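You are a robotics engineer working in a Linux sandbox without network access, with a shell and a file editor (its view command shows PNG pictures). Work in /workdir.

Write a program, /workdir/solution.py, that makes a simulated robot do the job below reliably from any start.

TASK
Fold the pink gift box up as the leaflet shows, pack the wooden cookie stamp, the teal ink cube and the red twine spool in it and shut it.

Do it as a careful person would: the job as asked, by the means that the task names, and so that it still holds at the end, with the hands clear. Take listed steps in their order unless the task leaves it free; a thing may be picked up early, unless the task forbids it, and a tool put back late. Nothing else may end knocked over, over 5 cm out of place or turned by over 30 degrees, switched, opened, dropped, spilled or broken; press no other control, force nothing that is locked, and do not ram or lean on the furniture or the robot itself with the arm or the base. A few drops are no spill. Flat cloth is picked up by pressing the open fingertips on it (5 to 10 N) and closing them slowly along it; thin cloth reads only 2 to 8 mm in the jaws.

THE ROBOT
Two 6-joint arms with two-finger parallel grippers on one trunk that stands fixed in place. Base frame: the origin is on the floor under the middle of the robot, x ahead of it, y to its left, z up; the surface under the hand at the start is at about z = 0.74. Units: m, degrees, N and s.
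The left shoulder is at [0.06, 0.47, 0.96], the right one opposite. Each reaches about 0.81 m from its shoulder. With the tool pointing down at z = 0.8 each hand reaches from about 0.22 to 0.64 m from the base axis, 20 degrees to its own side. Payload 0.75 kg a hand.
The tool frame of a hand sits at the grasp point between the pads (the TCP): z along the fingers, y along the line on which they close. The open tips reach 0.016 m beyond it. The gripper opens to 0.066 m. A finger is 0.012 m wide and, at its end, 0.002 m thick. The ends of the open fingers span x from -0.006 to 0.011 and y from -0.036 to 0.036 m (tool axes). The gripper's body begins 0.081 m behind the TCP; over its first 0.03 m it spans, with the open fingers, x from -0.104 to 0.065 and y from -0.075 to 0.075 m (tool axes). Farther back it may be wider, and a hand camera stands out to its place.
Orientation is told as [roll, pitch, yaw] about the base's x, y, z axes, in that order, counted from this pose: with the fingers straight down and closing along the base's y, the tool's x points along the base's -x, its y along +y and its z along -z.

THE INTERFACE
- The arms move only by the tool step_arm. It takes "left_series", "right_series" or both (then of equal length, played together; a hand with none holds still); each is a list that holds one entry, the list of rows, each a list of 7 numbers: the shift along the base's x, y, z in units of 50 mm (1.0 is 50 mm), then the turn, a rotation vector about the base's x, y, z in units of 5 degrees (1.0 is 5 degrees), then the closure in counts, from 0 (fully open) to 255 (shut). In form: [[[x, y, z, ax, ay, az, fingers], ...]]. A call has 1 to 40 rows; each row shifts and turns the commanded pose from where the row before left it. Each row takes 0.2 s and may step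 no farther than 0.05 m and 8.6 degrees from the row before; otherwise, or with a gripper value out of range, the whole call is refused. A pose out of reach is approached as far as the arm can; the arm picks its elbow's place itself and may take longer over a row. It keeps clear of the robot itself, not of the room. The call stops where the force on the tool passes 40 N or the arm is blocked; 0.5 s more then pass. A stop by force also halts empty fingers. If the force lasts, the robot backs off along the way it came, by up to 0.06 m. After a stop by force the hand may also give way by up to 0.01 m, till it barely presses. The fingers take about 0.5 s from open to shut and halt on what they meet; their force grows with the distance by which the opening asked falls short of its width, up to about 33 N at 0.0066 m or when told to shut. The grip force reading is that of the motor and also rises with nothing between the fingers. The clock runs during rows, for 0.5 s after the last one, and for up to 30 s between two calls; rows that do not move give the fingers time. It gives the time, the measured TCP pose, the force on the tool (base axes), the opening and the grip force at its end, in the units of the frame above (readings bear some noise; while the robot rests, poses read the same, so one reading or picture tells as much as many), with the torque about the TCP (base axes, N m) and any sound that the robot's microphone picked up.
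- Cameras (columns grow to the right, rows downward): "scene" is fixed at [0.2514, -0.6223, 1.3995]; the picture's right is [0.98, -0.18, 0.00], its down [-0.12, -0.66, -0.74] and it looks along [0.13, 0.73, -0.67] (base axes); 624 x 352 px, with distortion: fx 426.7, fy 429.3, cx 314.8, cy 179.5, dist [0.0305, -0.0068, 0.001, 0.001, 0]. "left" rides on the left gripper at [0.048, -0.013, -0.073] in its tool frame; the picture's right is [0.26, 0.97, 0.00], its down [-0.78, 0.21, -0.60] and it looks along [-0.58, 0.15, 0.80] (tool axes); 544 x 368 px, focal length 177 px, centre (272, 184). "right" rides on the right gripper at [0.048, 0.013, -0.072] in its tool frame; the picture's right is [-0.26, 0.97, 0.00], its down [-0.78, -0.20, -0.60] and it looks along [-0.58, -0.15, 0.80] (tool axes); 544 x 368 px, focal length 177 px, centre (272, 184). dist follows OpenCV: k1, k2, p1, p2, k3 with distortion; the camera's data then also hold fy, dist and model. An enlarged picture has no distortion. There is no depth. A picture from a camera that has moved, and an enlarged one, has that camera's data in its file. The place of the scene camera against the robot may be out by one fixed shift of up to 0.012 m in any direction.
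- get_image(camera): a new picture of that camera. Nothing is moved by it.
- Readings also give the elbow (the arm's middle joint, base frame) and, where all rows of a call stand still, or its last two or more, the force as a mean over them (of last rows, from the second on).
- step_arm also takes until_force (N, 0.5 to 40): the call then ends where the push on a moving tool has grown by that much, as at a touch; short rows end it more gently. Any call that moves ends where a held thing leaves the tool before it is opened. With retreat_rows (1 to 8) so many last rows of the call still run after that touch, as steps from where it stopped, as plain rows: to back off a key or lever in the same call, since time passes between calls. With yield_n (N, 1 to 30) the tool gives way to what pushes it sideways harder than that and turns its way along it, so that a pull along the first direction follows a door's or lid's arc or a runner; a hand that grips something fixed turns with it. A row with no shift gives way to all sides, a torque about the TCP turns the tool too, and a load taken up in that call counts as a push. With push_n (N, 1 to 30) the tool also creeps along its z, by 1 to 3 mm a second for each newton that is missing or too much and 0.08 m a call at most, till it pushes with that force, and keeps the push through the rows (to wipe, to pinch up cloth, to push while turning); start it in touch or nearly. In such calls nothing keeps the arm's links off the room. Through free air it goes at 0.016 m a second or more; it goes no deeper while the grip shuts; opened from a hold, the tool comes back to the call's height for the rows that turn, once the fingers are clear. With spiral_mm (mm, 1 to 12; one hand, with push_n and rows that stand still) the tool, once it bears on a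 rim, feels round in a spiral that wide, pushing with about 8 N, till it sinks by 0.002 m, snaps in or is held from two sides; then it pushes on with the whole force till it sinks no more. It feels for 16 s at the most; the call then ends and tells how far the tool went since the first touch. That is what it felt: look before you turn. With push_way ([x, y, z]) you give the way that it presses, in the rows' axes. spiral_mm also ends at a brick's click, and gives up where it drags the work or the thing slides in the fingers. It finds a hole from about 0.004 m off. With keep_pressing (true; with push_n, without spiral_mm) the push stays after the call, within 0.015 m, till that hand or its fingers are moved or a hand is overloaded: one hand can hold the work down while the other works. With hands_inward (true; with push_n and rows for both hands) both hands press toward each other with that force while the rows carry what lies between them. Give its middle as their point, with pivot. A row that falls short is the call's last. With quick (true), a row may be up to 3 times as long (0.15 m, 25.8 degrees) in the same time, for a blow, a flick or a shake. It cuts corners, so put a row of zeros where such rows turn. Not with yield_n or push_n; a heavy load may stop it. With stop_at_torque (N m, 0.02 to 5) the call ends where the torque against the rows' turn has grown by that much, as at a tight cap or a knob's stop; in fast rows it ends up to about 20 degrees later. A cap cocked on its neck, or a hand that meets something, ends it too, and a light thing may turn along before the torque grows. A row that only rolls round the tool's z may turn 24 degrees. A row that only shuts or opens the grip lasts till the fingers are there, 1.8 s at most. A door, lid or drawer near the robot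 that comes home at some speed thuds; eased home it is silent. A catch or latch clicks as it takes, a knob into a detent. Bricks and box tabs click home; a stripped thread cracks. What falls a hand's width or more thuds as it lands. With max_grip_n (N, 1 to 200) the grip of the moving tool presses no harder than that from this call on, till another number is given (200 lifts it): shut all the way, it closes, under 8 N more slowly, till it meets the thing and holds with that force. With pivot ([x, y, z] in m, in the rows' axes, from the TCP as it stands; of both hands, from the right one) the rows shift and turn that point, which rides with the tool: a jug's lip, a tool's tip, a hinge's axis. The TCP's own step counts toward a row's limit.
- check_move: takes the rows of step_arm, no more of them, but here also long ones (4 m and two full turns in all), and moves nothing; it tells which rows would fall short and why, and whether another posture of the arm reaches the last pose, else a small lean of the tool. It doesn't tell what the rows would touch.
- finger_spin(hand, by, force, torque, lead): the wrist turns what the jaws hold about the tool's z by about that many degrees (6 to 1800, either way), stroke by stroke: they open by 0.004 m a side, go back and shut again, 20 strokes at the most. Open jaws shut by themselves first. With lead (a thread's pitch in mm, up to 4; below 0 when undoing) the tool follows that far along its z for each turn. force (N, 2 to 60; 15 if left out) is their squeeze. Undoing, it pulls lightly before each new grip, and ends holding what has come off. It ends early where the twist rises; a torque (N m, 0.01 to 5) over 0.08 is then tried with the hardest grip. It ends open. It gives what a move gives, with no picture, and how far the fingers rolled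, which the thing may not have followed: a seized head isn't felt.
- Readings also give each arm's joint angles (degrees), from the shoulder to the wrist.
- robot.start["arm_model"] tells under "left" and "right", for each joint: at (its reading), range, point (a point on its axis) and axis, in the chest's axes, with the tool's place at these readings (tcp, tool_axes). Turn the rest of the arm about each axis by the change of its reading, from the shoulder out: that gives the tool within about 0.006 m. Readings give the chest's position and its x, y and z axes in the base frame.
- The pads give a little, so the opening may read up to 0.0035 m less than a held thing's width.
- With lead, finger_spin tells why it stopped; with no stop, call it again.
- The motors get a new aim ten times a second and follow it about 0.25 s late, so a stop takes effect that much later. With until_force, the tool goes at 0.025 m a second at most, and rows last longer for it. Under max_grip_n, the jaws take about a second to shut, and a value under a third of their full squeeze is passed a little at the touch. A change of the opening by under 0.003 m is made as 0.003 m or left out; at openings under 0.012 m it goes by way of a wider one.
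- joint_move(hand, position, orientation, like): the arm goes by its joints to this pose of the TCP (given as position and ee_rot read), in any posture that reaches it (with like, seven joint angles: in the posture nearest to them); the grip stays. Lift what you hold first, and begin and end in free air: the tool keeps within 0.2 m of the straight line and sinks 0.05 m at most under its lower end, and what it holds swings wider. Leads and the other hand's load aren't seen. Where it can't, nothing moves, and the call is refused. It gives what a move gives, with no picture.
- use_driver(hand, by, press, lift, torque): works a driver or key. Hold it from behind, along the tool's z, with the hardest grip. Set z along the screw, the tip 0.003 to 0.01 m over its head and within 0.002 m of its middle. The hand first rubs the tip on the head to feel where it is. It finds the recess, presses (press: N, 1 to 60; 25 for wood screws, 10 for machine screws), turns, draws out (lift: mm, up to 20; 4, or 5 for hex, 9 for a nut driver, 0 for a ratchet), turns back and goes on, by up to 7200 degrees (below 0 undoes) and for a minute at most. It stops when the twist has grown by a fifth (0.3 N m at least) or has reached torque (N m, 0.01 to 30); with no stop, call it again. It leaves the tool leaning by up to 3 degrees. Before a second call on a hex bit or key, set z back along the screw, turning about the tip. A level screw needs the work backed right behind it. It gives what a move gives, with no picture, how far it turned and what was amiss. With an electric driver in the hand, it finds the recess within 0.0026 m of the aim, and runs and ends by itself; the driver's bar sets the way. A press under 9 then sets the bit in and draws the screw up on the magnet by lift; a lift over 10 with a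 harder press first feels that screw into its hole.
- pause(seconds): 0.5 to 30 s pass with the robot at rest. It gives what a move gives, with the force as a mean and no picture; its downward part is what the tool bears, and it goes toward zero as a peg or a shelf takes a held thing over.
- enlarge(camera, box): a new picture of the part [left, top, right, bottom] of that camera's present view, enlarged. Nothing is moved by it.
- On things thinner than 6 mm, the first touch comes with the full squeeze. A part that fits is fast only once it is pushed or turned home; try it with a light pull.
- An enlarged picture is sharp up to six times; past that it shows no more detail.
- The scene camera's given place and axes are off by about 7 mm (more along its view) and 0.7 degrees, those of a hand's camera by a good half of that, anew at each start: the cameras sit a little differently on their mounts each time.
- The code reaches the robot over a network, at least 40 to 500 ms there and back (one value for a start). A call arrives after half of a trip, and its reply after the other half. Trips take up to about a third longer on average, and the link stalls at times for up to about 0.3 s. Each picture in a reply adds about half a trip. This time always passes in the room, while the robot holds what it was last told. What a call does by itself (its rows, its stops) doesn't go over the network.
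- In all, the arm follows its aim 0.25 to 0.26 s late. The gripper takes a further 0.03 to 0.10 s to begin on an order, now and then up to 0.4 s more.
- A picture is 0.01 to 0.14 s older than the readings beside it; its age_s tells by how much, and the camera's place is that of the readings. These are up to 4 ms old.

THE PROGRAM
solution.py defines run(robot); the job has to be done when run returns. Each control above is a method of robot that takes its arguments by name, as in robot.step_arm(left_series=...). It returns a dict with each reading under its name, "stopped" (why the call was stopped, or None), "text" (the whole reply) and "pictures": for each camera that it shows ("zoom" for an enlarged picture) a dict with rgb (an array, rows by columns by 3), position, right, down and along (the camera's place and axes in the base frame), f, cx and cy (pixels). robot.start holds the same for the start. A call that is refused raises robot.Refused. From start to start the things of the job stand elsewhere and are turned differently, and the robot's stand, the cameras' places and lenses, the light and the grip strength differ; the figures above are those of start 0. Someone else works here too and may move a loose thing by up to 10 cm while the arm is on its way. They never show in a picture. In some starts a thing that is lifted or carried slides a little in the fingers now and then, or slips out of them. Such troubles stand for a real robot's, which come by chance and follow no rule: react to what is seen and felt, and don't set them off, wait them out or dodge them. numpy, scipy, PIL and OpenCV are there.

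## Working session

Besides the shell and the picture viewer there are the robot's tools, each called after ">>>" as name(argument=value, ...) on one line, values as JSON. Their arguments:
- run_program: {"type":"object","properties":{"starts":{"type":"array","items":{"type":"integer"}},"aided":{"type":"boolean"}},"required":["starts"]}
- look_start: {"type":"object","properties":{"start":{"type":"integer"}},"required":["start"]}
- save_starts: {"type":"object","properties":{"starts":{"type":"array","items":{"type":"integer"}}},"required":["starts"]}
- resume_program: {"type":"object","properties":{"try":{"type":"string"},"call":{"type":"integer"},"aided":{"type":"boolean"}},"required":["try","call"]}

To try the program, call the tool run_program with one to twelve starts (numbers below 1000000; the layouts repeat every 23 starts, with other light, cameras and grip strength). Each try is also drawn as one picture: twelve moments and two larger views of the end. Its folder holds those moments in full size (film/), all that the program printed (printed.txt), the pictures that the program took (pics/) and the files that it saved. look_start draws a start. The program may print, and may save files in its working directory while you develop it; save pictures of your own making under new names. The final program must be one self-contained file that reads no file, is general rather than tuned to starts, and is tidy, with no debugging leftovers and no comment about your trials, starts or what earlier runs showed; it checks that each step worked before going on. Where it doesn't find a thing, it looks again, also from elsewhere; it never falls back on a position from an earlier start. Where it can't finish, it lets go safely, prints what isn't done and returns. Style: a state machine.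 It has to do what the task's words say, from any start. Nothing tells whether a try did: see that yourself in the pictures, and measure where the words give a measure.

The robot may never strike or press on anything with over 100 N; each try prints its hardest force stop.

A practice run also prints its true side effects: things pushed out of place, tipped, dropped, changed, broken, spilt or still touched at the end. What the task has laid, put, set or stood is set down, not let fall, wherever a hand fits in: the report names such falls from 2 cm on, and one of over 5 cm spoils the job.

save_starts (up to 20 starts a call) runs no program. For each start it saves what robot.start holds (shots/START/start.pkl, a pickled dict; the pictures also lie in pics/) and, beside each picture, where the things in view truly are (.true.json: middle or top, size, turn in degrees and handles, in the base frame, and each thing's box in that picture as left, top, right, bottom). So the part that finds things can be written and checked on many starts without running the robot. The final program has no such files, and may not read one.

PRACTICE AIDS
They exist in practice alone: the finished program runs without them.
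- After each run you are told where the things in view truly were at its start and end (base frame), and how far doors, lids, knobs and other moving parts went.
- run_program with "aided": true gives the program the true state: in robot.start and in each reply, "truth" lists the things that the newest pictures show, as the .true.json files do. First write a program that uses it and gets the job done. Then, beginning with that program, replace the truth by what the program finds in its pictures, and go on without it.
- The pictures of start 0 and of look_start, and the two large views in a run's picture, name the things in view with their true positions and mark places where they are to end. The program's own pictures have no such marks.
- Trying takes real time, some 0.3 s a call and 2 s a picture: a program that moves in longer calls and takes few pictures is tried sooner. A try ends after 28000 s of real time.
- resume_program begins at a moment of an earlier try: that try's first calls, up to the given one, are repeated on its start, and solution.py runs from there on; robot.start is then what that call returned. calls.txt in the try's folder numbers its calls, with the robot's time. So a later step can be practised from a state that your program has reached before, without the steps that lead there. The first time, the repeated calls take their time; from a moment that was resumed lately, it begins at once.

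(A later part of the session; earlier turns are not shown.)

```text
     tuck=58 |360 216 -190  ~ 0.97 err 0.5 -1.0 0.1 Lt81:+4 Li99:-4
[566 1267s] fold_right_wing
     Li=95 Lw=-2 Rt=80 Ri=99 Rw=172 |363 214 -191  ~ 0.96 err -2.0 0.4 0.1 B90:-3 lid0:+6 Lt81:+4 Lw-2:+9 Rt80:+5 Ri99:-4
[583 1301s] fold_left_wing
     tuck=58 Li=99 Lw=172 Rt=85 Ri=95 Rw=104 |364 216 -189  ~ 0.86 err -6.7 -0.4 1.3 F90:+6 lid2:+4 tuck58:-7 Lt81:+4 Li99:-4
[599 1332s] shut_lid
[625 1390s] check_lid
     lid=92 tuck=88 Li=95 Lw=103 Rt=80 Ri=99 |357 222 -189  ~ 1.00 err 0.3 -0.9 -0.0 lid92:+4 Lt81:+4 Rt80:+5 Ri99:-4
The box is packed and shut.
[629 1399s] end, real 2419s

start 14: the program ran to its end; ended at 1220 s after 541 calls; force stops 0; side effects: none; picture: runs/084_start14/film.png
truly, at the start (base frame, m): pink gift box middle [0.318, 0.168, 0.741], turned -100.0 degrees; wooden cookie stamp middle [0.483, -0.255, 0.753], turned 5.0 degrees; pink gift box inside top [0.322, 0.167, 0.743], turned -100.0 degrees; teal ink cube middle [0.477, -0.18, 0.753], turned 5.0 degrees; red twine spool middle [0.471, -0.105, 0.753], turned 5.0 degrees; narrow kit tray middle [0.477, -0.18, 0.745], turned 5.0 degrees; pink gift box right inner wall middle [0.284, -0.023, 0.741], turned to 0.0 degrees (shut 90.0, open 0.0); pink gift box right back ear middle [0.385, 0.038, 0.741], turned to 0.0 degrees (shut 90.0, open 0.0); pink gift box right wall top middle [0.29, 0.011, 0.741], turned to 0.0 degrees (shut 90.0, open 0.0); pink gift box right lid wing middle [0.477, 0.032, 0.741], turned to 0.0 degrees (shut 90.0, open 0.0); pink gift box right outer wall middle [0.296, 0.045, 0.741], turned to -0.0 degrees (shut 90.0, open 0.0); pink gift box front wall middle [0.229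, 0.184, 0.741], turned to 0.0 degrees (shut 90.0, open 0.0); pink gift box back wall middle [0.407, 0.152, 0.741], turned to -0.0 degrees (shut 90.0, open 0.0); pink gift box left outer wall middle [0.34, 0.291, 0.741], turned to -0.0 degrees (shut 90.0, open 0.0); pink gift box right front ear middle [0.21, 0.069, 0.741], turned to -0.0 degrees (shut 90.0, open 0.0); pink gift box left front ear middle [0.251, 0.298, 0.741], turned to -0.0 degrees (shut 90.0, open 0.0)
truly, at the end (base frame, m): pink gift box middle [0.36, 0.221, 0.741], turned 81.0 degrees; wooden cookie stamp middle [0.483, -0.255, 0.753], turned 5.0 degrees; pink gift box inside top [0.356, 0.222, 0.743], turned 81.0 degrees; teal ink cube middle [0.331, 0.196, 0.752], turned -9.0 degrees; red twine spool middle [0.341, 0.251, 0.752], turned 27.0 degrees; pink gift box right lid wing middle [0.316, 0.334, 0.863], turned to 0.3 degrees (shut 90.0, open 0.0); pink gift box tuck flap middle [0.299, 0.23, 0.947], turned to 0.2 degrees (shut 90.0, open 0.0); pink gift box lid middle [0.3, 0.23, 0.862], turned to -0.3 degrees (shut 90.0, open 0.0); pink gift box right wall top middle [0.373, 0.31, 0.805], turned to 86.3 degrees (shut 90.0, open 0.0); pink gift box right outer wall middle [0.374, 0.314, 0.773], turned to 89.6 degrees (shut 90.0, open 0.0); pink gift box right inner wall middle [0.373, 0.307, 0.774], turned to 93.0 degrees (shut 90.0, open 0.0); pink gift box back wall middle [0.301, 0.23, 0.773], turned to 89.3 degrees (shut 90.0, open 0.0); pink gift box left lid wing middle [0.283, 0.126, 0.863], turned to -2.3 degrees (shut 90.0, open 0.0); pink gift box front wall middle [0.418, 0.212, 0.773], turned to 90.3 degrees (shut 90.0, open 0.0); narrow kit tray middle [0.477, -0.18, 0.745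], turned 5.0 degrees; pink gift box left wall top middle [0.347, 0.132, 0.804], turned to 92.8 degrees (shut 90.0, open 0.0)
truly, parts that move: pink gift box right inner wall turns from 90 (shut) to 0 (open) degrees: 0 at the start, 0 to 111.3 on the way, 93 at the end; pink gift box right back ear turns from 90 (shut) to 0 (open) degrees: 0 at the start, -1.4 to 151.3 on the way, 89.5 at the end; pink gift box right wall top turns from 90 (shut) to 0 (open) degrees: 0 at the start, -0.4 to 99.6 on the way, 86.3 at the end; pink gift box right lid wing turns from 90 (shut) to 0 (open) degrees: 0 at the start, -0.7 to 1.1 on the way, 0.3 at the end; pink gift box right outer wall turns from 90 (shut) to 0 (open) degrees: -0 at the start, -0 to 90.5 on the way, 89.6 at the end; pink gift box front wall turns from 90 (shut) to 0 (open) degrees: 0 at the start, 0 to 156.1 on the way, 90.3 at the end; pink gift box back wall turns from 90 (shut) to 0 (open) degrees: -0 at the start, -0 to 89.3 on the way, 89.3 at the end; pink gift box left outer wall turns from 90 (shut) to 0 (open) degrees: -0 at the start, -0.4 to 90.5 on the way, 89.6 at the end
 0.0 
[253 545s] square_walls
     B=88 |352 238 -62 tilt1 ~ 0.94 err -0.7 3.0 0.2 
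     F=92 |353 237 -63  ~ 0.84 err -1.4 0.6 0.1 
[269 583s] square_walls
[269 583s] roll_side
  [286] SOUND heard click, click
     Lfe=90 Lbe=90 Lo=89 Lt=85 Li=95 |351 237 -63  ~ 0.99 err 0.1 2.0 -0.1 
     Lt=93 Li=86 |351 237 -63  ~ 0.96 err -0.9 0.9 -0.2 Lt93:-8 Li86:+8
[302 655s] fold_back_ear
     B=89 |364 216 -188  ~ 0.95 err 0.8 2.3 -0.1 Lt93:-8 Li86:+8 chk 0.96/186
     Rbe=81 |362 216 -188  ~ 0.91 err 0.0 1.4 0.1 Lt93:-8 Li86:+8 chk 0.96/274
[337 730s] fold_front_ear
     Rfe=89 |362 216 -188  ~ 0.98 err 0.8 3.4 -0.2 Lt93:-8 Li86:+8
[348 758s] curl_side
     Ro=50 Rt=25 Ri=0 |364 216 -189  ~ 0.95 err -1.9 3.2 -0.0 Lt93:-8 Li86:+8
[361 790s] square_walls
[361 790s] roll_side
  [378] SOUND heard click, click
     Rbe=90 Ro=90 Rt=85 Ri=95 |362 216 -189  ~ 0.98 err 1.8 -0.5 -0.1 Lt93:-8 Li86:+8
[391 854s] fetch_item
     cube 0.87 [ 477. -182.] err -1 -2 yaw -2 tilt0
     right [260. -40.] post 0.00 (d0.51 pitch51 slack25) 
[412 899s] stow_item
     B=89 |360 221 -188  ~ 0.98 err 1.5 1.3 0.1 Lt93:-8 Li86:+8
     cube 1.06 [263. -41.] err 3 0 yaw -1 tilt0
     left [331. 197.] post 0.14 (d0.54 pitch63 slack17) left inner/fing64@19:9 left top/fing64@19:9 base/fing10@18:10
     cube 1.15 [332. 198.] err 1 2 yaw 0 tilt0
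[431 936s] fetch_item
     spool 1.02 [ 472. -107.] err -0 -2 yaw -5 tilt0
     right [310.  35.] post 0.00 (d0.51 pitch40 slack23) 
[452 983s] stow_item
     B=89 |360 221 -188  ~ 0.98 err 2.1 0.7 0.0 Lt93:-8 Li86:+8
     spool 1.06 [312.  36.] err 1 1 yaw -5 tilt0
     left [340. 253.] post 0.40 (d0.57 pitch64 slack15) right inner/fing64@18:7 right top/fing64@18:7 base/fing10@17:10
     spool 1.00 [342. 252.] err 1 2 yaw 9 tilt0
[473 1022s] fetch_item
     stamp 0.42 [ 483. -258.] err -2 -2 yaw 10 tilt0
     stamp 0.99 [ 482. -255.] err -3 0 yaw 1 tilt0
[485 1055s] fetch_item
     stamp 0.46 [ 483. -258.] err -2 -3 yaw 7 tilt0
     stamp 1.00 [ 481. -256.] err -4 -1 yaw 4 tilt0
[497 1092s] fetch_item
     stamp 0.47 [ 482. -258.] err -2 -3 yaw 13 tilt0
     stamp 1.03 [ 482. -255.] err -3 0 yaw 4 tilt0
[509 1129s] fetch_item
     stamp 0.49 [ 483. -258.] err -2 -3 yaw 13 tilt0
     stamp 1.06 [ 482. -256.] err -3 -1 yaw 1 tilt0
[521 1165s] fetch_item
     stamp 0.45 [ 483. -258.] err -2 -3 yaw 10 tilt0
     stamp 1.09 [ 482. -256.] err -2 -1 yaw 4 tilt0
[533 1202s] fetch_item
Not done: the step fetch_item and those after it.
[541 1220s] end, real 1958s

start 15: the program ran to its end; ended at 1484 s after 704 calls; force stops 0; side effects: none; picture: runs/084_start15/film.png
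truly, at the start (base frame, m): pink gift box middle [0.334, 0.184, 0.741], turned -103.0 degrees; wooden cookie stamp middle [0.543, -0.126, 0.753], turned 92.0 degrees; pink gift box inside top [0.338, 0.183, 0.743], turned -103.0 degrees; teal ink cube middle [0.468, -0.129, 0.753], turned 92.0 degrees; red twine spool middle [0.393, -0.131, 0.753], turned 92.0 degrees; pink gift box left back ear middle [0.447, 0.278, 0.741], turned to 0.0 degrees (shut 90.0, open 0.0); pink gift box back wall middle [0.423, 0.164, 0.741], turned to -0.0 degrees (shut 90.0, open 0.0); pink gift box right inner wall middle [0.292, -0.005, 0.741], turned to 0.0 degrees (shut 90.0, open 0.0); pink gift box left outer wall middle [0.362, 0.306, 0.741], turned to -0.0 degrees (shut 90.0, open 0.0); pink gift box left lid wing middle [0.533, 0.248, 0.741], turned to 0.0 degrees (shut 90.0, open 0.0); pink gift box lid middle [0.509, 0.145, 0.741], turned to -0.0 degrees (shut 90.0, open 0.0); pink gift box right wall top middle [0.299, 0.028, 0.741], turned to 0.0 degrees (shut 90.0, open 0.0); pink gift box left wall top middle [0.369, 0.34, 0.741], turned to 0.0 degrees (shut 90.0, open 0.0); narrow kit tray middle [0.468, -0.129, 0.745], turned 92.0 degrees; pink gift box left inner wall middle [0.377, 0.374, 0.741], turned to 0.0 degrees (shut 90.0, open 0.0); pink gift box right outer wall middle [0.307, 0.062, 0.741], turned to -0.0 degrees (shut 90.0, open 0.0)
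truly, at the end (base frame, m): pink gift box right wall top middle [0.382, 0.309, 0.805], turned to 80.0 degrees (shut 90.0, open 0.0); pink gift box right lid wing middle [0.379, 0.296, 0.779], turned to 103.2 degrees (shut 90.0, open 0.0); pink gift box right outer wall middle [0.382, 0.312, 0.773], turned to 89.6 degrees (shut 90.0, open 0.0); pink gift box right inner wall middle [0.381, 0.305, 0.775], turned to 99.2 degrees (shut 90.0, open 0.0); pink gift box lid middle [0.37, 0.22, 0.802], turned to 91.4 degrees (shut 90.0, open 0.0); pink gift box back wall middle [0.313, 0.227, 0.773], turned to 90.9 degrees (shut 90.0, open 0.0); pink gift box front wall middle [0.43, 0.212, 0.773], turned to 89.3 degrees (shut 90.0, open 0.0); pink gift box left wall top middle [0.36, 0.13, 0.805], turned to 81.2 degrees (shut 90.0, open 0.0); pink gift box left lid wing middle [0.36, 0.144, 0.779], turned to 103.3 degrees (shut 90.0, open 0.0); pink gift box left inner wall middle [0.36, 0.134, 0.775], turned to 98.1 degrees (shut 90.0, open 0.0); pink gift box left outer wall middle [0.359, 0.127, 0.773], turned to 89.6 degrees (shut 90.0, open 0.0); narrow kit tray middle [0.467, -0.129, 0.745], turned 92.0 degrees
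truly, parts that move: pink gift box left back ear turns from 90 (shut) to 0 (open) degrees: 0 at the start, -0.4 to 164.2 on the way, 89.5 at the end; pink gift box back wall turns from 90 (shut) to 0 (open) degrees: -0 at the start, -0 to 91.2 on the way, 90.9 at the end; pink gift box right inner wall turns from 90 (shut) to 0 (open) degrees: 0 at the start, 0 to 109.2 on the way, 99.2 at the end; pink gift box left outer wall turns from 90 (shut) to 0 (open) degrees: -0 at the start, -0.2 to 90.5 on the way, 89.6 at the end; pink gift box left lid wing turns from 90 (shut) to 0 (open) degrees: 0 at the start, -20.6 to 172 on the way, 103.3 at the end; pink gift box lid turns from 90 (shut) to 0 (open) degrees: -0 at the start, -1.2 to 91.4 on the way, 91.4 at the end; pink gift box right wall top turns from 90 (shut) to 0 (open) degrees: 0 at the start, -0.3 to 99.4 on the way, 80 at the end; pink gift box left wall top turns from 90 (shut) to 0 (open) degrees: 0 at the start, 0 to 96.5 on the way, 81.2 at the end
0.97 err 0.1 -1.0 0.2 Lt81:+4 Li98:-3
[420 914s] curl_side
     Ro=49 Rt=30 Ri=2 |365 223 -189  ~ 0.97 err -1.1 -0.6 -0.4 Lt81:+4 Li98:-3
[433 947s] square_walls
[433 947s] roll_side
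  [448] row 10 (left hand): the held thing left the tool
  [453] SOUND heard click, click
     Rfe=90 Ro=90 Rt=85 Ri=95 |364 222 -189  ~ 0.99 err -0.3 -1.2 0.1 Lt81:+4 Li98:-3
[468 1019s] fetch_item
     cube 0.85 [ 473. -123.] err -1 0 yaw 1 tilt0
     right [300.  -5.] post 0.00 (d0.50 pitch39 slack25) 
[491 1063s] stow_item
     B=90 |363 225 -189  ~ 1.00 err 0.1 -0.8 0.0 Lt81:+4 Li98:-3
     cube 1.06 [302.  -6.] err 1 -1 yaw -1 tilt0
     left [332. 199.] post 0.10 (d0.54 pitch63 slack18) left inner/fing64@17:9 left top/fing64@17:9 base/fing10@16:10
     cube 1.20 [332. 198.] err -1 -0 yaw 3 tilt0
[514 1103s] fetch_item
     spool 1.08 [ 399. -126.] err -0 0 yaw -32 tilt0
     right [260. -40.] post 0.00 (d0.49 pitch52 slack28) 
[537 1150s] stow_item
     B=90 |363 225 -189  ~ 0.99 err -0.0 -1.3 0.0 Lt81:+4 Li98:-3
     spool 1.07 [259. -42.] err -0 -1 yaw -11 tilt0
     left [341. 255.] post 0.10 (d0.54 pitch51 slack22) right inner/fing64@21:7 right top/fing64@21:7 base/fing10@20:10
     spool 1.00 [348. 253.] err -1 -0 yaw 24 tilt0
[560 1192s] fetch_item
     stamp 1.34 [ 546. -120.] err -2 0 yaw -2 tilt0
     right [270.  35.] post 0.07 (d0.53 pitch50 slack15) 
[583 1244s] stow_item
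     Rt=80 |363 225 -188  ~ 1.00 err 0.3 -1.2 -0.2 Lt81:+4 Li98:-3 Rt80:+5
     stamp 1.07 [269.  33.] err -1 -0 yaw -1 tilt0
     left [383. 221.] post 0.03 (d0.52 pitch48 slack26) front/fing64@18:4
     stamp 1.32 [380. 220.] err -0 -2 yaw -2 tilt0
[605 1284s] crease_tuck
     Rt=85 |365 225 -188  ~ 0.99 err 0.2 -1.1 -0.1 Lt81:+4 Li98:-3
     B=90 |365 225 -189  ~ 1.00 err -2.4 -2.2 0.4 Lt81:+4 Li98:-3 chk 0.99/203
     tuck=62 |371 220 -191  ~ 0.96 err 1.0 -2.4 0.4 lid-0:+3 Lt81:+4 Li98:-3
[641 1346s] fold_right_wing
     Lt=85 Li=95 Lw=-2 Rt=80 Ri=99 Rw=172 |369 218 -191 tilt3 ~ 0.97 err 2.5 0.7 0.8 Rt80:+5 Ri99:-4
[658 1382s] fold_left_wing
     tuck=62 Lt=81 Li=98 Lw=172 Rt=85 Ri=95 Rw=104 |372 225 -186 tilt1 ~ 0.98 err 1.7 -2.9 0.0 F90:-6 B90:-4 lid-1:+3 Lt81:+4 Li98:-3
[674 1416s] shut_lid
  cost 1.0 left ['lid'] post 0.06 (d0.53 pitch37 slack25) other/d405@8:-15 left wing/fing32@8:11
[700 1474s] check_lid
     F=89 lid=91 tuck=88 Li=95 Lw=104 Rt=80 Ri=99 |373 224 -186  ~ 1.00 err 0.3 -1.2 -0.1 lid91:+4 Lt81:+4 Rt80:+5 Ri99:-4
The box is packed and shut.
[704 1483s] end, real 2437s

start 16: the program ran to its end; ended at 1289 s after 660 calls; force stops 0; side effects: none; picture: runs/084_start16/film.png
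truly, at the start (base frame, m): pink gift box middle [0.382, 0.183, 0.741], turned -91.0 degrees; wooden cookie stamp middle [0.462, -0.18, 0.753], turned 105.0 degrees; pink gift box inside top [0.386, 0.183, 0.743], turned -91.0 degrees; teal ink cube middle [0.389, -0.199, 0.753], turned 105.0 degrees; red twine spool middle [0.317, -0.219, 0.753], turned 105.0 degrees; pink gift box front wall middle [0.292, 0.184, 0.741], turned to 0.0 degrees (shut 90.0, open 0.0); narrow kit tray middle [0.389, -0.199, 0.745], turned 105.0 degrees; pink gift box right front ear middle [0.292, 0.068, 0.741], turned to -0.0 degrees (shut 90.0, open 0.0); pink gift box right outer wall middle [0.381, 0.058, 0.741], turned to -0.0 degrees (shut 90.0, open 0.0); pink gift box right wall top middle [0.38, 0.023, 0.741], turned to 0.0 degrees (shut 90.0, open 0.0); pink gift box back wall middle [0.473, 0.182, 0.741], turned to -0.0 degrees (shut 90.0, open 0.0); pink gift box left front ear middle [0.294, 0.3, 0.741], turned to -0.0 degrees (shut 90.0, open 0.0); pink gift box right inner wall middle [0.38, -0.011, 0.741], turned to 0.0 degrees (shut 90.0, open 0.0); pink gift box right back ear middle [0.47, 0.066, 0.741], turned to 0.0 degrees (shut 90.0, open 0.0); pink gift box left outer wall middle [0.383, 0.308, 0.741], turned to -0.0 degrees (shut 90.0, open 0.0); pink gift box left wall top middle [0.384, 0.343, 0.741], turned to 0.0 degrees (shut 90.0, open 0.0)
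truly, at the end (base frame, m): pink gift box right wall top middle [0.373, 0.32, 0.805], turned to 80.4 degrees (shut 90.0, open 0.0); pink gift box right lid wing middle [0.371, 0.306, 0.781], turned to 103.3 degrees (shut 90.0, open 0.0); pink gift box right outer wall middle [0.373, 0.323, 0.773], turned to 89.6 degrees (shut 90.0, open 0.0); pink gift box right inner wall middle [0.372, 0.316, 0.775], turned to 98.9 degrees (shut 90.0, open 0.0); pink gift box lid middle [0.362, 0.23, 0.803], turned to 90.1 degrees (shut 90.0, open 0.0); pink gift box back wall middle [0.304, 0.237, 0.773], turned to 90.9 degrees (shut 90.0, open 0.0); narrow kit tray middle [0.389, -0.199, 0.745], turned 105.0 degrees; pink gift box front wall middle [0.421, 0.224, 0.773], turned to 89.4 degrees (shut 90.0, open 0.0); pink gift box left wall top middle [0.352, 0.141, 0.805], turned to 82.5 degrees (shut 90.0, open 0.0); pink gift box left lid wing middle [0.353, 0.154, 0.781], turned to 103.3 degrees (shut 90.0, open 0.0); pink gift box left inner wall middle [0.353, 0.145, 0.774], turned to 96.8 degrees (shut 90.0, open 0.0); pink gift box left outer wall middle [0.352, 0.137, 0.773], turned to 89.6 degrees (shut 90.0, open 0.0)
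truly, parts that move: pink gift box front wall turns from 90 (shut) to 0 (open) degrees: 0 at the start, 0 to 153.5 on the way, 89.4 at the end; pink gift box right front ear turns from 90 (shut) to 0 (open) degrees: -0 at the start, -48.4 to 147 on the way, 89.5 at the end; pink gift box right outer wall turns from 90 (shut) to 0 (open) degrees: -0 at the start, -0 to 90.4 on the way, 89.6 at the end; pink gift box right wall top turns from 90 (shut) to 0 (open) degrees: 0 at the start, -0.3 to 99.6 on the way, 80.4 at the end; pink gift box back wall turns from 90 (shut) to 0 (open) degrees: -0 at the start, -0.1 to 91.2 on the way, 90.9 at the end; pink gift box left front ear turns from 90 (shut) to 0 (open) degrees: -0 at the start, -48.4 to 138.5 on the way, 89.5 at the end; pink gift box right inner wall turns from 90 (shut) to 0 (open) degrees: 0 at the start, 0 to 112.4 on the way, 98.9 at the end; pink gift box right back ear turns from 90 (shut) to 0 (open) degrees: 0 at the start, -1.4 to 148.4 on the way, 89.5 at the end
~ 0.96 err -1.5 -1.6 -0.2 
     lid=1 |360 246 -63  ~ 0.95 err -0.9 -2.0 -0.2 
[336 671s] fold_back_ear
     B=89 |365 222 -188  ~ 0.98 err -0.5 -1.2 0.0  chk 0.96/148
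     Rbe=84 |364 220 -188  ~ 0.90 err -0.5 -2.9 -0.1  chk 0.98/247
[372 742s] fold_front_ear
     Rfe=84 |366 219 -189  ~ 0.99 err 0.2 -2.8 -0.0 
[383 768s] curl_side
     F=89 Ro=51 Rt=25 Ri=2 |363 223 -188  ~ 0.97 err -0.7 -1.6 0.1 
[398 802s] square_walls
[398 802s] roll_side
  [414] SOUND heard click, click
     Rfe=90 Rbe=90 Ro=89 Rt=85 Ri=95 |361 224 -188  ~ 0.99 err -0.2 -2.7 0.3 
[427 860s] fetch_item
     cube 0.95 [ 386. -200.] err -1 1 yaw 0 tilt0
     right [300. -40.] post 0.00 (d0.50 pitch45 slack26) 
[448 900s] stow_item
     B=90 |359 227 -188  ~ 0.99 err -0.1 -2.6 0.3 
     cube 1.05 [302. -44.] err 2 -1 yaw -3 tilt0
     left [328. 199.] post 0.08 (d0.54 pitch53 slack19) left inner/fing64@19:9 left top/fing64@19:9 base/fing10@18:10
     cube 1.18 [328. 199.] err -0 -1 yaw 2 tilt0
[469 935s] fetch_item
     spool 1.08 [ 315. -218.] err -0 2 yaw 39 tilt0
     right [260. -40.] post 0.00 (d0.48 pitch37 slack29) 
[492 979s] stow_item
     Rt=80 |359 227 -188  ~ 0.99 err -0.2 -2.3 0.3 Rt80:+5
     spool 1.07 [260. -43.] err 1 -2 yaw 9 tilt0
     left [335. 256.] post 0.07 (d0.53 pitch49 slack22) right inner/fing64@21:8 right top/fing64@21:8 base/fing10@20:10
     spool 1.03 [336. 257.] err -1 -1 yaw -44 tilt0
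[513 1015s] fetch_item
     stamp 1.26 [ 459. -179.] err -1 3 yaw 0 tilt0
     right [270.  35.] post 0.00 (d0.49 pitch40 slack26) 
[536 1069s] stow_item
     B=90 |359 227 -188  ~ 0.99 err -0.6 -2.5 0.3 Rt80:+5
     stamp 1.04 [270.  35.] err -1 -0 yaw 0 tilt0
     left [378. 222.] post 0.02 (d0.52 pitch47 slack26) left wing/cam@2:5 front/fing64@20:5
     stamp 1.42 [380. 221.] err -0 -1 yaw -1 tilt0
[558 1107s] crease_tuck
     Rt=85 |359 227 -188  ~ 0.99 err -0.0 -2.9 0.3 
     B=90 |359 227 -188  ~ 0.99 err -1.0 -3.8 0.5  chk 0.97/208
     tuck=60 |366 222 -190  ~ 0.98 err -0.3 -3.2 0.5 
[595 1161s] fold_right_wing
     Lw=-1 Rt=80 Ri=99 Rw=172 |366 220 -190 tilt3 ~ 0.97 err 2.8 0.7 1.0 Rt80:+5 Ri99:-4
[612 1195s] fold_left_wing
     tuck=60 Lw=172 Rt=85 Ri=95 Rw=104 |366 228 -186 tilt5 ~ 0.98 err 3.9 -4.8 -1.7 F90:-5 B90:-4
[627 1224s] shut_lid
  [636] row 1 (left hand): the held thing left the tool
[654 1279s] check_lid
     lid=90 tuck=90 Lw=104 Rt=80 Ri=99 |364 229 -187  ~ 0.99 err 0.7 -2.5 0.3 Rt80:+5 Ri99:-4
The box is packed and shut.
[660 1289s] end, real 2228s

start 19: the program ran to its end; ended at 1293 s after 662 calls; force stops 0; side effects: none; picture: runs/084_start19/film.png
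truly, at the start (base frame, m): pink gift box middle [0.345, 0.252, 0.741], turned -66.0 degrees; wooden cookie stamp middle [0.499, -0.162, 0.753], turned 89.0 degrees; pink gift box inside top [0.348, 0.253, 0.743], turned -66.0 degrees; teal ink cube middle [0.424, -0.161, 0.753], turned 89.0 degrees; red twine spool middle [0.349, -0.16, 0.753], turned 89.0 degrees; pink gift box right front ear middle [0.31, 0.109, 0.741], turned to -0.0 degrees (shut 90.0, open 0.0); pink gift box front wall middle [0.262, 0.215, 0.741], turned to 0.0 degrees (shut 90.0, open 0.0); pink gift box right outer wall middle [0.395, 0.138, 0.741], turned to -0.0 degrees (shut 90.0, open 0.0); pink gift box right wall top middle [0.41, 0.106, 0.741], turned to 0.0 degrees (shut 90.0, open 0.0); pink gift box right inner wall middle [0.424, 0.074, 0.741], turned to 0.0 degrees (shut 90.0, open 0.0); narrow kit tray middle [0.424, -0.161, 0.745], turned 89.0 degrees; pink gift box right back ear middle [0.473, 0.182, 0.741], turned to 0.0 degrees (shut 90.0, open 0.0); pink gift box back wall middle [0.427, 0.289, 0.741], turned to -0.0 degrees (shut 90.0, open 0.0); pink gift box left front ear middle [0.216, 0.322, 0.741], turned to -0.0 degrees (shut 90.0, open 0.0); pink gift box left outer wall middle [0.294, 0.366, 0.741], turned to -0.0 degrees (shut 90.0, open 0.0); pink gift box left wall top middle [0.279, 0.398, 0.741], turned to 0.0 degrees (shut 90.0, open 0.0)
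truly, at the end (base frame, m): pink gift box right wall top middle [0.377, 0.325, 0.805], turned to 88.3 degrees (shut 90.0, open 0.0); pink gift box right lid wing middle [0.375, 0.311, 0.779], turned to 103.3 degrees (shut 90.0, open 0.0); pink gift box right outer wall middle [0.377, 0.328, 0.773], turned to 89.6 degrees (shut 90.0, open 0.0); pink gift box right inner wall middle [0.376, 0.321, 0.774], turned to 91.1 degrees (shut 90.0, open 0.0); pink gift box lid middle [0.366, 0.235, 0.802], turned to 91.2 degrees (shut 90.0, open 0.0); pink gift box back wall middle [0.308, 0.242, 0.773], turned to 91.1 degrees (shut 90.0, open 0.0); pink gift box front wall middle [0.425, 0.228, 0.773], turned to 89.3 degrees (shut 90.0, open 0.0); narrow kit tray middle [0.423, -0.161, 0.745], turned 89.0 degrees; pink gift box left wall top middle [0.356, 0.145, 0.805], turned to 87.0 degrees (shut 90.0, open 0.0); pink gift box left inner wall middle [0.357, 0.149, 0.774], turned to 92.3 degrees (shut 90.0, open 0.0); pink gift box left outer wall middle [0.356, 0.142, 0.773], turned to 89.6 degrees (shut 90.0, open 0.0)
truly, parts that move: pink gift box right front ear turns from 90 (shut) to 0 (open) degrees: -0 at the start, -48.5 to 148.2 on the way, 89.5 at the end; pink gift box front wall turns from 90 (shut) to 0 (open) degrees: 0 at the start, 0 to 153.5 on the way, 89.3 at the end; pink gift box right outer wall turns from 90 (shut) to 0 (open) degrees: -0 at the start, -0.1 to 90.5 on the way, 89.6 at the end; pink gift box right wall top turns from 90 (shut) to 0 (open) degrees: 0 at the start, -0.2 to 99.6 on the way, 88.3 at the end; pink gift box right inner wall turns from 90 (shut) to 0 (open) degrees: 0 at the start, 0 to 110.9 on the way, 91.1 at the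 end; pink gift box right back ear turns from 90 (shut) to 0 (open) degrees: 0 at the start, -1.5 to 149.5 on the way, 89.5 at the end; pink gift box back wall turns from 90 (shut) to 0 (open) degrees: -0 at the start, -0 to 91.2 on the way, 91.1 at the end; pink gift box left front ear turns from 90 (shut) to 0 (open) degrees: -0 at the start, -48.5 to 139.4 on the way, 89.5 at the end
-63  ~ 0.95 err 0.5 0.2 -0.4 
[315 631s] fold_back_ear
     B=89 Li=95 |364 223 -188  ~ 0.98 err 0.1 0.5 -0.4  chk 0.96/158
     Li=92 Rbe=86 |361 222 -188  ~ 0.89 err -0.5 -0.9 -0.4  chk 0.99/251
[352 702s] fold_front_ear
     Rfe=85 |362 222 -188  ~ 0.95 err 1.4 -0.5 0.1 
[362 729s] curl_side
     Ro=0 Rt=-0 Ri=0 |364 229 -188  ~ 0.96 0.95 0.96 err 0.7 -1.5 0.2 
[383 775s] curl_side
     Ro=50 Rt=26 Ri=2 |362 230 -188  ~ 0.96 err -0.7 0.9 -0.3 
[395 806s] square_walls
[395 806s] roll_side
  [412] SOUND heard click, click
     Rfe=90 Rbe=90 Ro=89 Rt=85 Ri=95 |361 230 -188  ~ 0.99 err 0.8 -1.1 0.1 
[425 863s] fetch_item
     cube 1.03 [ 419. -163.] err -2 0 yaw -2 tilt0
     right [260.  -5.] post 0.00 (d0.51 pitch52 slack24) 
[448 905s] stow_item
     B=90 |360 232 -188  ~ 0.98 err 1.5 -1.5 0.0 
     cube 1.09 [261.  -7.] err 2 -1 yaw -2 tilt0
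     left [331. 205.] post 0.06 (d0.53 pitch62 slack21) left inner/fing64@18:8 left top/fing64@18:8 base/fing10@17:10
     cube 1.17 [330. 206.] err 1 -0 yaw -1 tilt0
[471 941s] fetch_item
     spool 1.09 [ 346. -161.] err 0 1 yaw -38 tilt0
     right [260. -40.] post 0.00 (d0.48 pitch45 slack29) stand/rail@11:10
[494 982s] stow_item
     B=90 |360 232 -188  ~ 0.98 err 1.6 -1.4 0.0 
     spool 1.09 [262. -43.] err 0 -1 yaw -15 tilt0
     left [339. 262.] post 0.06 (d0.53 pitch55 slack20) right inner/fing64@22:8 right top/fing64@22:8 base/fing10@21:10
     spool 1.03 [340. 265.] err 0 1 yaw 14 tilt0
[516 1019s] fetch_item
     stamp 1.33 [ 494. -165.] err -2 -1 yaw 1 tilt0
     right [270.  35.] post 0.00 (d0.50 pitch40 slack25) 
[539 1068s] stow_item
     B=90 |360 232 -188  ~ 0.98 err 1.4 -1.3 0.1 
     stamp 1.15 [271.  37.] err 1 -0 yaw 0 tilt0
     left [381. 228.] post 0.01 (d0.52 pitch47 slack26) front/fing64@20:4 left wing/cam@2:9
     stamp 1.38 [384. 228.] err 1 -0 yaw -1 tilt0
[562 1106s] crease_tuck
     B=90 |360 232 -188  ~ 0.98 err 1.5 -1.4 0.1 
     B=90 |358 233 -187  ~ 0.98 err 0.3 0.0 0.3  chk 0.97/212
     tuck=64 |364 229 -190  ~ 0.98 err 2.0 -0.8 0.3 lid-1:+3
[599 1166s] fold_right_wing
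     Li=95 Lw=-3 Rt=88 Ri=91 Rw=172 |364 228 -190 tilt2 ~ 0.97 err 3.0 1.1 1.1 Rt88:-3 Ri91:+4
[616 1199s] fold_left_wing
     tuck=64 Li=92 Lw=172 Rt=85 Ri=95 Rw=104 |365 232 -187 tilt1 ~ 0.98 err 2.4 -1.3 0.4 F90:-4
[632 1234s] shut_lid
[658 1285s] check_lid
     lid=91 tuck=88 Li=95 Lw=104 Rt=88 Ri=91 |364 233 -187  ~ 1.00 err 0.2 0.5 0.7 Rt88:-3 Ri91:+4
The box is packed and shut.
[662 1293s] end, real 2316s

start 32: the program ran to its end; ended at 437 s after 186 calls; force stops 0; side effects: gift box on the floor; picture: runs/084_start32/film.png
truly, at the start (base frame, m): pink gift box middle [0.387, 0.175, 0.741], turned -71.0 degrees; wooden cookie stamp middle [0.571, -0.324, 0.753], turned 14.0 degrees; pink gift box inside top [0.391, 0.176, 0.743], turned -71.0 degrees; teal ink cube middle [0.553, -0.251, 0.753], turned 14.0 degrees; red twine spool middle [0.534, -0.178, 0.753], turned 14.0 degrees; narrow kit tray middle [0.553, -0.251, 0.745], turned 14.0 degrees; pink gift box right front ear middle [0.341, 0.036, 0.741], turned to -0.0 degrees (shut 90.0, open 0.0); pink gift box front wall middle [0.302, 0.146, 0.741], turned to 0.0 degrees (shut 90.0, open 0.0); pink gift box right outer wall middle [0.428, 0.057, 0.741], turned to -0.0 degrees (shut 90.0, open 0.0); pink gift box right wall top middle [0.439, 0.024, 0.741], turned to 0.0 degrees (shut 90.0, open 0.0); pink gift box right inner wall middle [0.45, -0.008, 0.741], turned to 0.0 degrees (shut 90.0, open 0.0); pink gift box left front ear middle [0.265, 0.256, 0.741], turned to -0.0 degrees (shut 90.0, open 0.0); pink gift box right back ear middle [0.509, 0.094, 0.741], turned to 0.0 degrees (shut 90.0, open 0.0); pink gift box back wall middle [0.473, 0.205, 0.741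], turned to -0.0 degrees (shut 90.0, open 0.0); pink gift box left outer wall middle [0.347, 0.293, 0.741], turned to -0.0 degrees (shut 90.0, open 0.0); pink gift box left wall top middle [0.335, 0.326, 0.741], turned to 0.0 degrees (shut 90.0, open 0.0)
truly, at the end (base frame, m): wooden cookie stamp middle [0.571, -0.324, 0.753], turned 14.0 degrees; teal ink cube middle [0.553, -0.251, 0.753], turned 14.0 degrees; red twine spool middle [0.534, -0.178, 0.753], turned 14.0 degrees; narrow kit tray middle [0.553, -0.251, 0.745], turned 14.0 degrees
truly, parts that move: pink gift box right front ear turns from 90 (shut) to 0 (open) degrees: -0 at the start, -0 to 0.4 on the way, 0.4 at the end; pink gift box front wall turns from 90 (shut) to 0 (open) degrees: 0 at the start, 0 to 0 on the way, 0 at the end; pink gift box right outer wall turns from 90 (shut) to 0 (open) degrees: -0 at the start, -0 to -0 on the way, 0 at the end; pink gift box right wall top turns from 90 (shut) to 0 (open) degrees: 0 at the start, 0 to 0.1 on the way, 0.1 at the end; pink gift box right inner wall turns from 90 (shut) to 0 (open) degrees: 0 at the start, 0 to 0.1 on the way, 0.1 at the end; pink gift box left front ear turns from 90 (shut) to 0 (open) degrees: -0 at the start, -0 to -0 on the way, 0 at the end; pink gift box right back ear turns from 90 (shut) to 0 (open) degrees: 0 at the start, 0 to 0.4 on the way, 0.4 at the end; pink gift box back wall turns from 90 (shut) to 0 (open) degrees: -0 at the start, -0 to -0 on the way, -0 at the end
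[0 0s] find_box
[6 4s] calibrate
  calib 13 misfit 0.22 [[1.0, 0.3, -0.6, -2.5, -0.5, -1.0], [0.4, 0.1, -0.2, -1.4, -1.0, 0.0]]
  gauge [ 4.57 -0.78]
[57 114s] find_items
     cube 0.88 [ 555. -252.] err -2 0 yaw 1 tilt0
     spool 1.02 [ 540. -181.] err 2 -1 yaw -35 tilt0
     stamp 0.54 [ 545. -142.] err -30 183 yaw 1 tilt0
     stamp 1.32 [ 575. -326.] err 0 -1 yaw 4 tilt0
[65 145s] lay_out
     B=-0 |338 190 23  ~ 0.99 err 0.3 -0.6 0.2  chk 0.97/251
[79 171s] lay_out
[79 171s] crease_wing
  [93] row 5 (left hand): the held thing left the tool
     Lw=19 |340 188 21  ~ 0.96 err 0.5 -1.2 0.0  chk 0.82/199
[102 218s] raise_back
  [115] stopped (left hand): the held thing left the tool
  [115] SOUND heard thud, thud
     B=76 Lw=0 |82 434 25 tilt174 ~ 0.06 0.42 0.25 err 213.0 -193.7 -27.9  chk 0.91/273
raise_back: the box is not to be seen
     B=76 |82 434 25 tilt174 ~ 0.54 0.37 0.30 err 213.0 -193.7 -27.9 
recovering: the box is not to be seen
[152 350s] raise_back
  cost 2.4 left ['left wing'] post 2.35 (d0.44 pitch58 slack16) left inner/d405@22:-0 table/d405@22:2
raise_back: the box is not where it was
     B=76 |295 240 -3  ~   chk 0.12/173
recovering: row 1 steps farther than a row can; nothing moved
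[155 367s] raise_back
  cost 2.4 left ['left wing'] post 2.35 (d0.44 pitch58 slack16) left inner/d405@22:-0 table/d405@22:2
raise_back: row 2 steps farther than a row can; nothing moved
           ~~~~~~~~~~~~^^
Refused: row 2 steps farther than a row can; nothing moved

  [158] REACH row 3: the arm would meet the robot's body; short by 0.006 m and 0.0 degrees)
recovering: a hand fell short of its way
[158 373s] raise_back
  cost 2.4 left ['left wing'] post 2.35 (d0.44 pitch58 slack16) left inner/d405@22:-0 table/d405@22:2
raise_back: the box is not where it was
     B=76 |83 435 25 tilt174 ~ 0.26 0.44 0.09 err 212.0 -194.7 -27.9  chk 0.11/180
recovering: the box is not to be seen
[172 405s] raise_back
  cost 2.4 left ['left wing'] post 2.35 (d0.44 pitch58 slack16) left inner/d405@22:-0 table/d405@22:2
raise_back: the box is not where it was
     B=76 |295 240 -3  ~   chk 0.13/171
recovering: row 1 steps farther than a row can; nothing moved
[175 421s] raise_back
Not done: the step raise_back and those after it.
[183 436s] end, real 592s

start 33: the program ran to its end; ended at 1202 s after 632 calls; force stops 0; side effects: none; picture: runs/084_start33/film.png
truly, at the start (base frame, m): pink gift box middle [0.348, 0.214, 0.741], turned -71.0 degrees; wooden cookie stamp middle [0.472, -0.226, 0.753], turned 97.0 degrees; pink gift box inside top [0.351, 0.216, 0.743], turned -71.0 degrees; teal ink cube middle [0.398, -0.235, 0.753], turned 97.0 degrees; red twine spool middle [0.323, -0.244, 0.753], turned 97.0 degrees; narrow kit tray middle [0.398, -0.235, 0.745], turned 97.0 degrees; pink gift box right front ear middle [0.301, 0.076, 0.741], turned to -0.0 degrees (shut 90.0, open 0.0); pink gift box front wall middle [0.262, 0.185, 0.741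], turned to 0.0 degrees (shut 90.0, open 0.0); pink gift box right inner wall middle [0.41, 0.031, 0.741], turned to 0.0 degrees (shut 90.0, open 0.0); pink gift box right outer wall middle [0.388, 0.096, 0.741], turned to -0.0 degrees (shut 90.0, open 0.0); pink gift box right wall top middle [0.399, 0.063, 0.741], turned to 0.0 degrees (shut 90.0, open 0.0); pink gift box left front ear middle [0.226, 0.296, 0.741], turned to -0.0 degrees (shut 90.0, open 0.0); pink gift box right back ear middle [0.469, 0.133, 0.741], turned to 0.0 degrees (shut 90.0, open 0.0); pink gift box back wall middle [0.433, 0.244, 0.741], turned to -0.0 degrees (shut 90.0, open 0.0); pink gift box left outer wall middle [0.307, 0.333, 0.741], turned to -0.0 degrees (shut 90.0, open 0.0); pink gift box left wall top middle [0.296, 0.366, 0.741], turned to 0.0 degrees (shut 90.0, open 0.0)
truly, at the end (base frame, m): pink gift box right wall top middle [0.373, 0.315, 0.805], turned to 80.1 degrees (shut 90.0, open 0.0); pink gift box right lid wing middle [0.37, 0.301, 0.779], turned to 103.2 degrees (shut 90.0, open 0.0); pink gift box right outer wall middle [0.374, 0.318, 0.773], turned to 89.6 degrees (shut 90.0, open 0.0); pink gift box right inner wall middle [0.372, 0.311, 0.775], turned to 99.1 degrees (shut 90.0, open 0.0); pink gift box lid middle [0.359, 0.226, 0.802], turned to 91.3 degrees (shut 90.0, open 0.0); narrow kit tray middle [0.398, -0.236, 0.745], turned 97.0 degrees; pink gift box back wall middle [0.302, 0.234, 0.773], turned to 91.0 degrees (shut 90.0, open 0.0); pink gift box front wall middle [0.418, 0.217, 0.773], turned to 89.4 degrees (shut 90.0, open 0.0); pink gift box left wall top middle [0.346, 0.136, 0.805], turned to 80.6 degrees (shut 90.0, open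 0.0); pink gift box left inner wall middle [0.347, 0.14, 0.775], turned to 98.7 degrees (shut 90.0, open 0.0); pink gift box left outer wall middle [0.346, 0.133, 0.773], turned to 89.6 degrees (shut 90.0, open 0.0)
truly, parts that move: pink gift box right front ear turns from 90 (shut) to 0 (open) degrees: -0 at the start, -51.1 to 145.1 on the way, 89.5 at the end; pink gift box front wall turns from 90 (shut) to 0 (open) degrees: 0 at the start, 0 to 154.2 on the way, 89.4 at the end; pink gift box right inner wall turns from 90 (shut) to 0 (open) degrees: 0 at the start, 0 to 110.8 on the way, 99.1 at the end; pink gift box right outer wall turns from 90 (shut) to 0 (open) degrees: -0 at the start, -1.5 to 90.4 on the way, 89.6 at the end; pink gift box right wall top turns from 90 (shut) to 0 (open) degrees: 0 at the start, -0.3 to 99.7 on the way, 80.1 at the end; pink gift box left front ear turns from 90 (shut) to 0 (open) degrees: -0 at the start, -51.1 to 137.3 on the way, 89.5 at the end; pink gift box right back ear turns from 90 (shut) to 0 (open) degrees: 0 at the start, -0.4 to 152.4 on the way, 89.5 at the end; pink gift box back wall turns from 90 (shut) to 0 (open) degrees: -0 at the start, -0 to 91.2 on the way, 91 at the end
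164
     Li=99 Rbe=87 |366 218 -189  ~ 0.94 err 0.5 -0.8 -0.1 Lt80:+5 Li99:-4 chk 0.98/251
[341 680s] fold_front_ear
     Rfe=84 |367 218 -189  ~ 0.98 err 1.1 -0.7 0.2 Lt80:+5 Li99:-4
[350 704s] curl_side
     Ro=51 Rt=25 Ri=2 |364 222 -188  ~ 0.95 err 0.4 -0.3 0.1 Lt80:+5 Li99:-4
[365 737s] square_walls
[365 737s] roll_side
  [383] SOUND heard click, click
     lid=0 Rfe=90 Rbe=90 Ro=89 Rt=85 Ri=95 |364 221 -189  ~ 0.99 err 1.6 -0.1 0.1 Lt80:+5 Li99:-4
[396 794s] fetch_item
     cube 1.06 [ 397. -235.] err -0 0 yaw -1 tilt0
     right [260. -40.] post 0.00 (d0.48 pitch43 slack29) 
[417 833s] stow_item
     B=90 |360 226 -188  ~ 0.98 err 1.4 -0.5 0.1 Lt80:+4 Li99:-4
     cube 1.16 [261. -40.] err 1 -1 yaw 0 tilt0
     left [331. 200.] post 0.09 (d0.54 pitch60 slack18) left inner/fing64@19:9 left top/fing64@19:9 base/fing10@18:10
     cube 1.20 [326. 203.] err 1 -0 yaw -1 tilt0
[440 868s] fetch_item
     spool 1.08 [ 323. -243.] err 1 1 yaw -13 tilt0
     right [300. -40.] post 0.00 (d0.50 pitch35 slack26) 
[463 910s] stow_item
     B=90 |360 226 -188  ~ 0.97 err 1.9 -0.4 0.1 Lt80:+4 Li99:-4
     spool 1.09 [301. -44.] err 1 -1 yaw 29 tilt0
     left [339. 257.] post 0.09 (d0.54 pitch47 slack21) right inner/fing64@21:8 right top/fing64@21:8 base/fing10@20:10
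     spool 1.01 [342. 257.] err 0 0 yaw -38 tilt0
[486 947s] fetch_item
     stamp 1.34 [ 472. -227.] err 3 1 yaw -1 tilt0
     right [310.  35.] post 0.00 (d0.51 pitch41 slack23) 
[507 991s] stow_item
     B=90 |360 226 -188  ~ 0.99 err 1.8 -0.2 0.1 Lt80:+4 Li99:-4
     stamp 0.98 [310.  36.] err 2 -0 yaw -1 tilt0
     left [382. 223.] post 0.02 (d0.52 pitch48 slack24) front/fing64@22:5
     stamp 1.44 [382. 223.] err 1 0 yaw 1 tilt0
[530 1030s] crease_tuck
     B=90 |360 226 -188  ~ 0.98 err 2.2 -0.3 0.1 Lt80:+4 Li99:-4
     B=90 |360 226 -188  ~ 0.98 err 1.0 0.5 0.1 Lt80:+4 Li99:-4 chk 0.98/208
     tuck=54 |368 221 -191  ~ 1.00 err -0.2 -1.7 -0.0 Lt80:+4 Li99:-4
[567 1083s] fold_right_wing
     Lt=85 Li=95 Lw=0 Rt=80 Ri=99 Rw=172 |365 222 -191 tilt3 ~ 0.98 err 2.7 1.2 0.2 B90:-5 Lw0:+3 Rt80:+5 Ri99:-4
[584 1115s] fold_left_wing
     tuck=54 Lt=80 Li=99 Lw=172 Rt=85 Ri=95 Rw=104 |365 225 -189  ~ 1.00 err 1.8 -0.9 -0.1 lid-1:+3 Lt80:+4 Li99:-4
[600 1143s] shut_lid
  [608] row 1 (left hand): the held thing left the tool
[626 1191s] check_lid
     lid=91 tuck=88 Lt=85 Li=95 Lw=104 Rt=80 Ri=99 |360 225 -189  ~ 0.99 err 1.1 -1.1 -0.1 Rt80:+5 Ri99:-4
The box is packed and shut.
[632 1201s] end, real 2166s
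```

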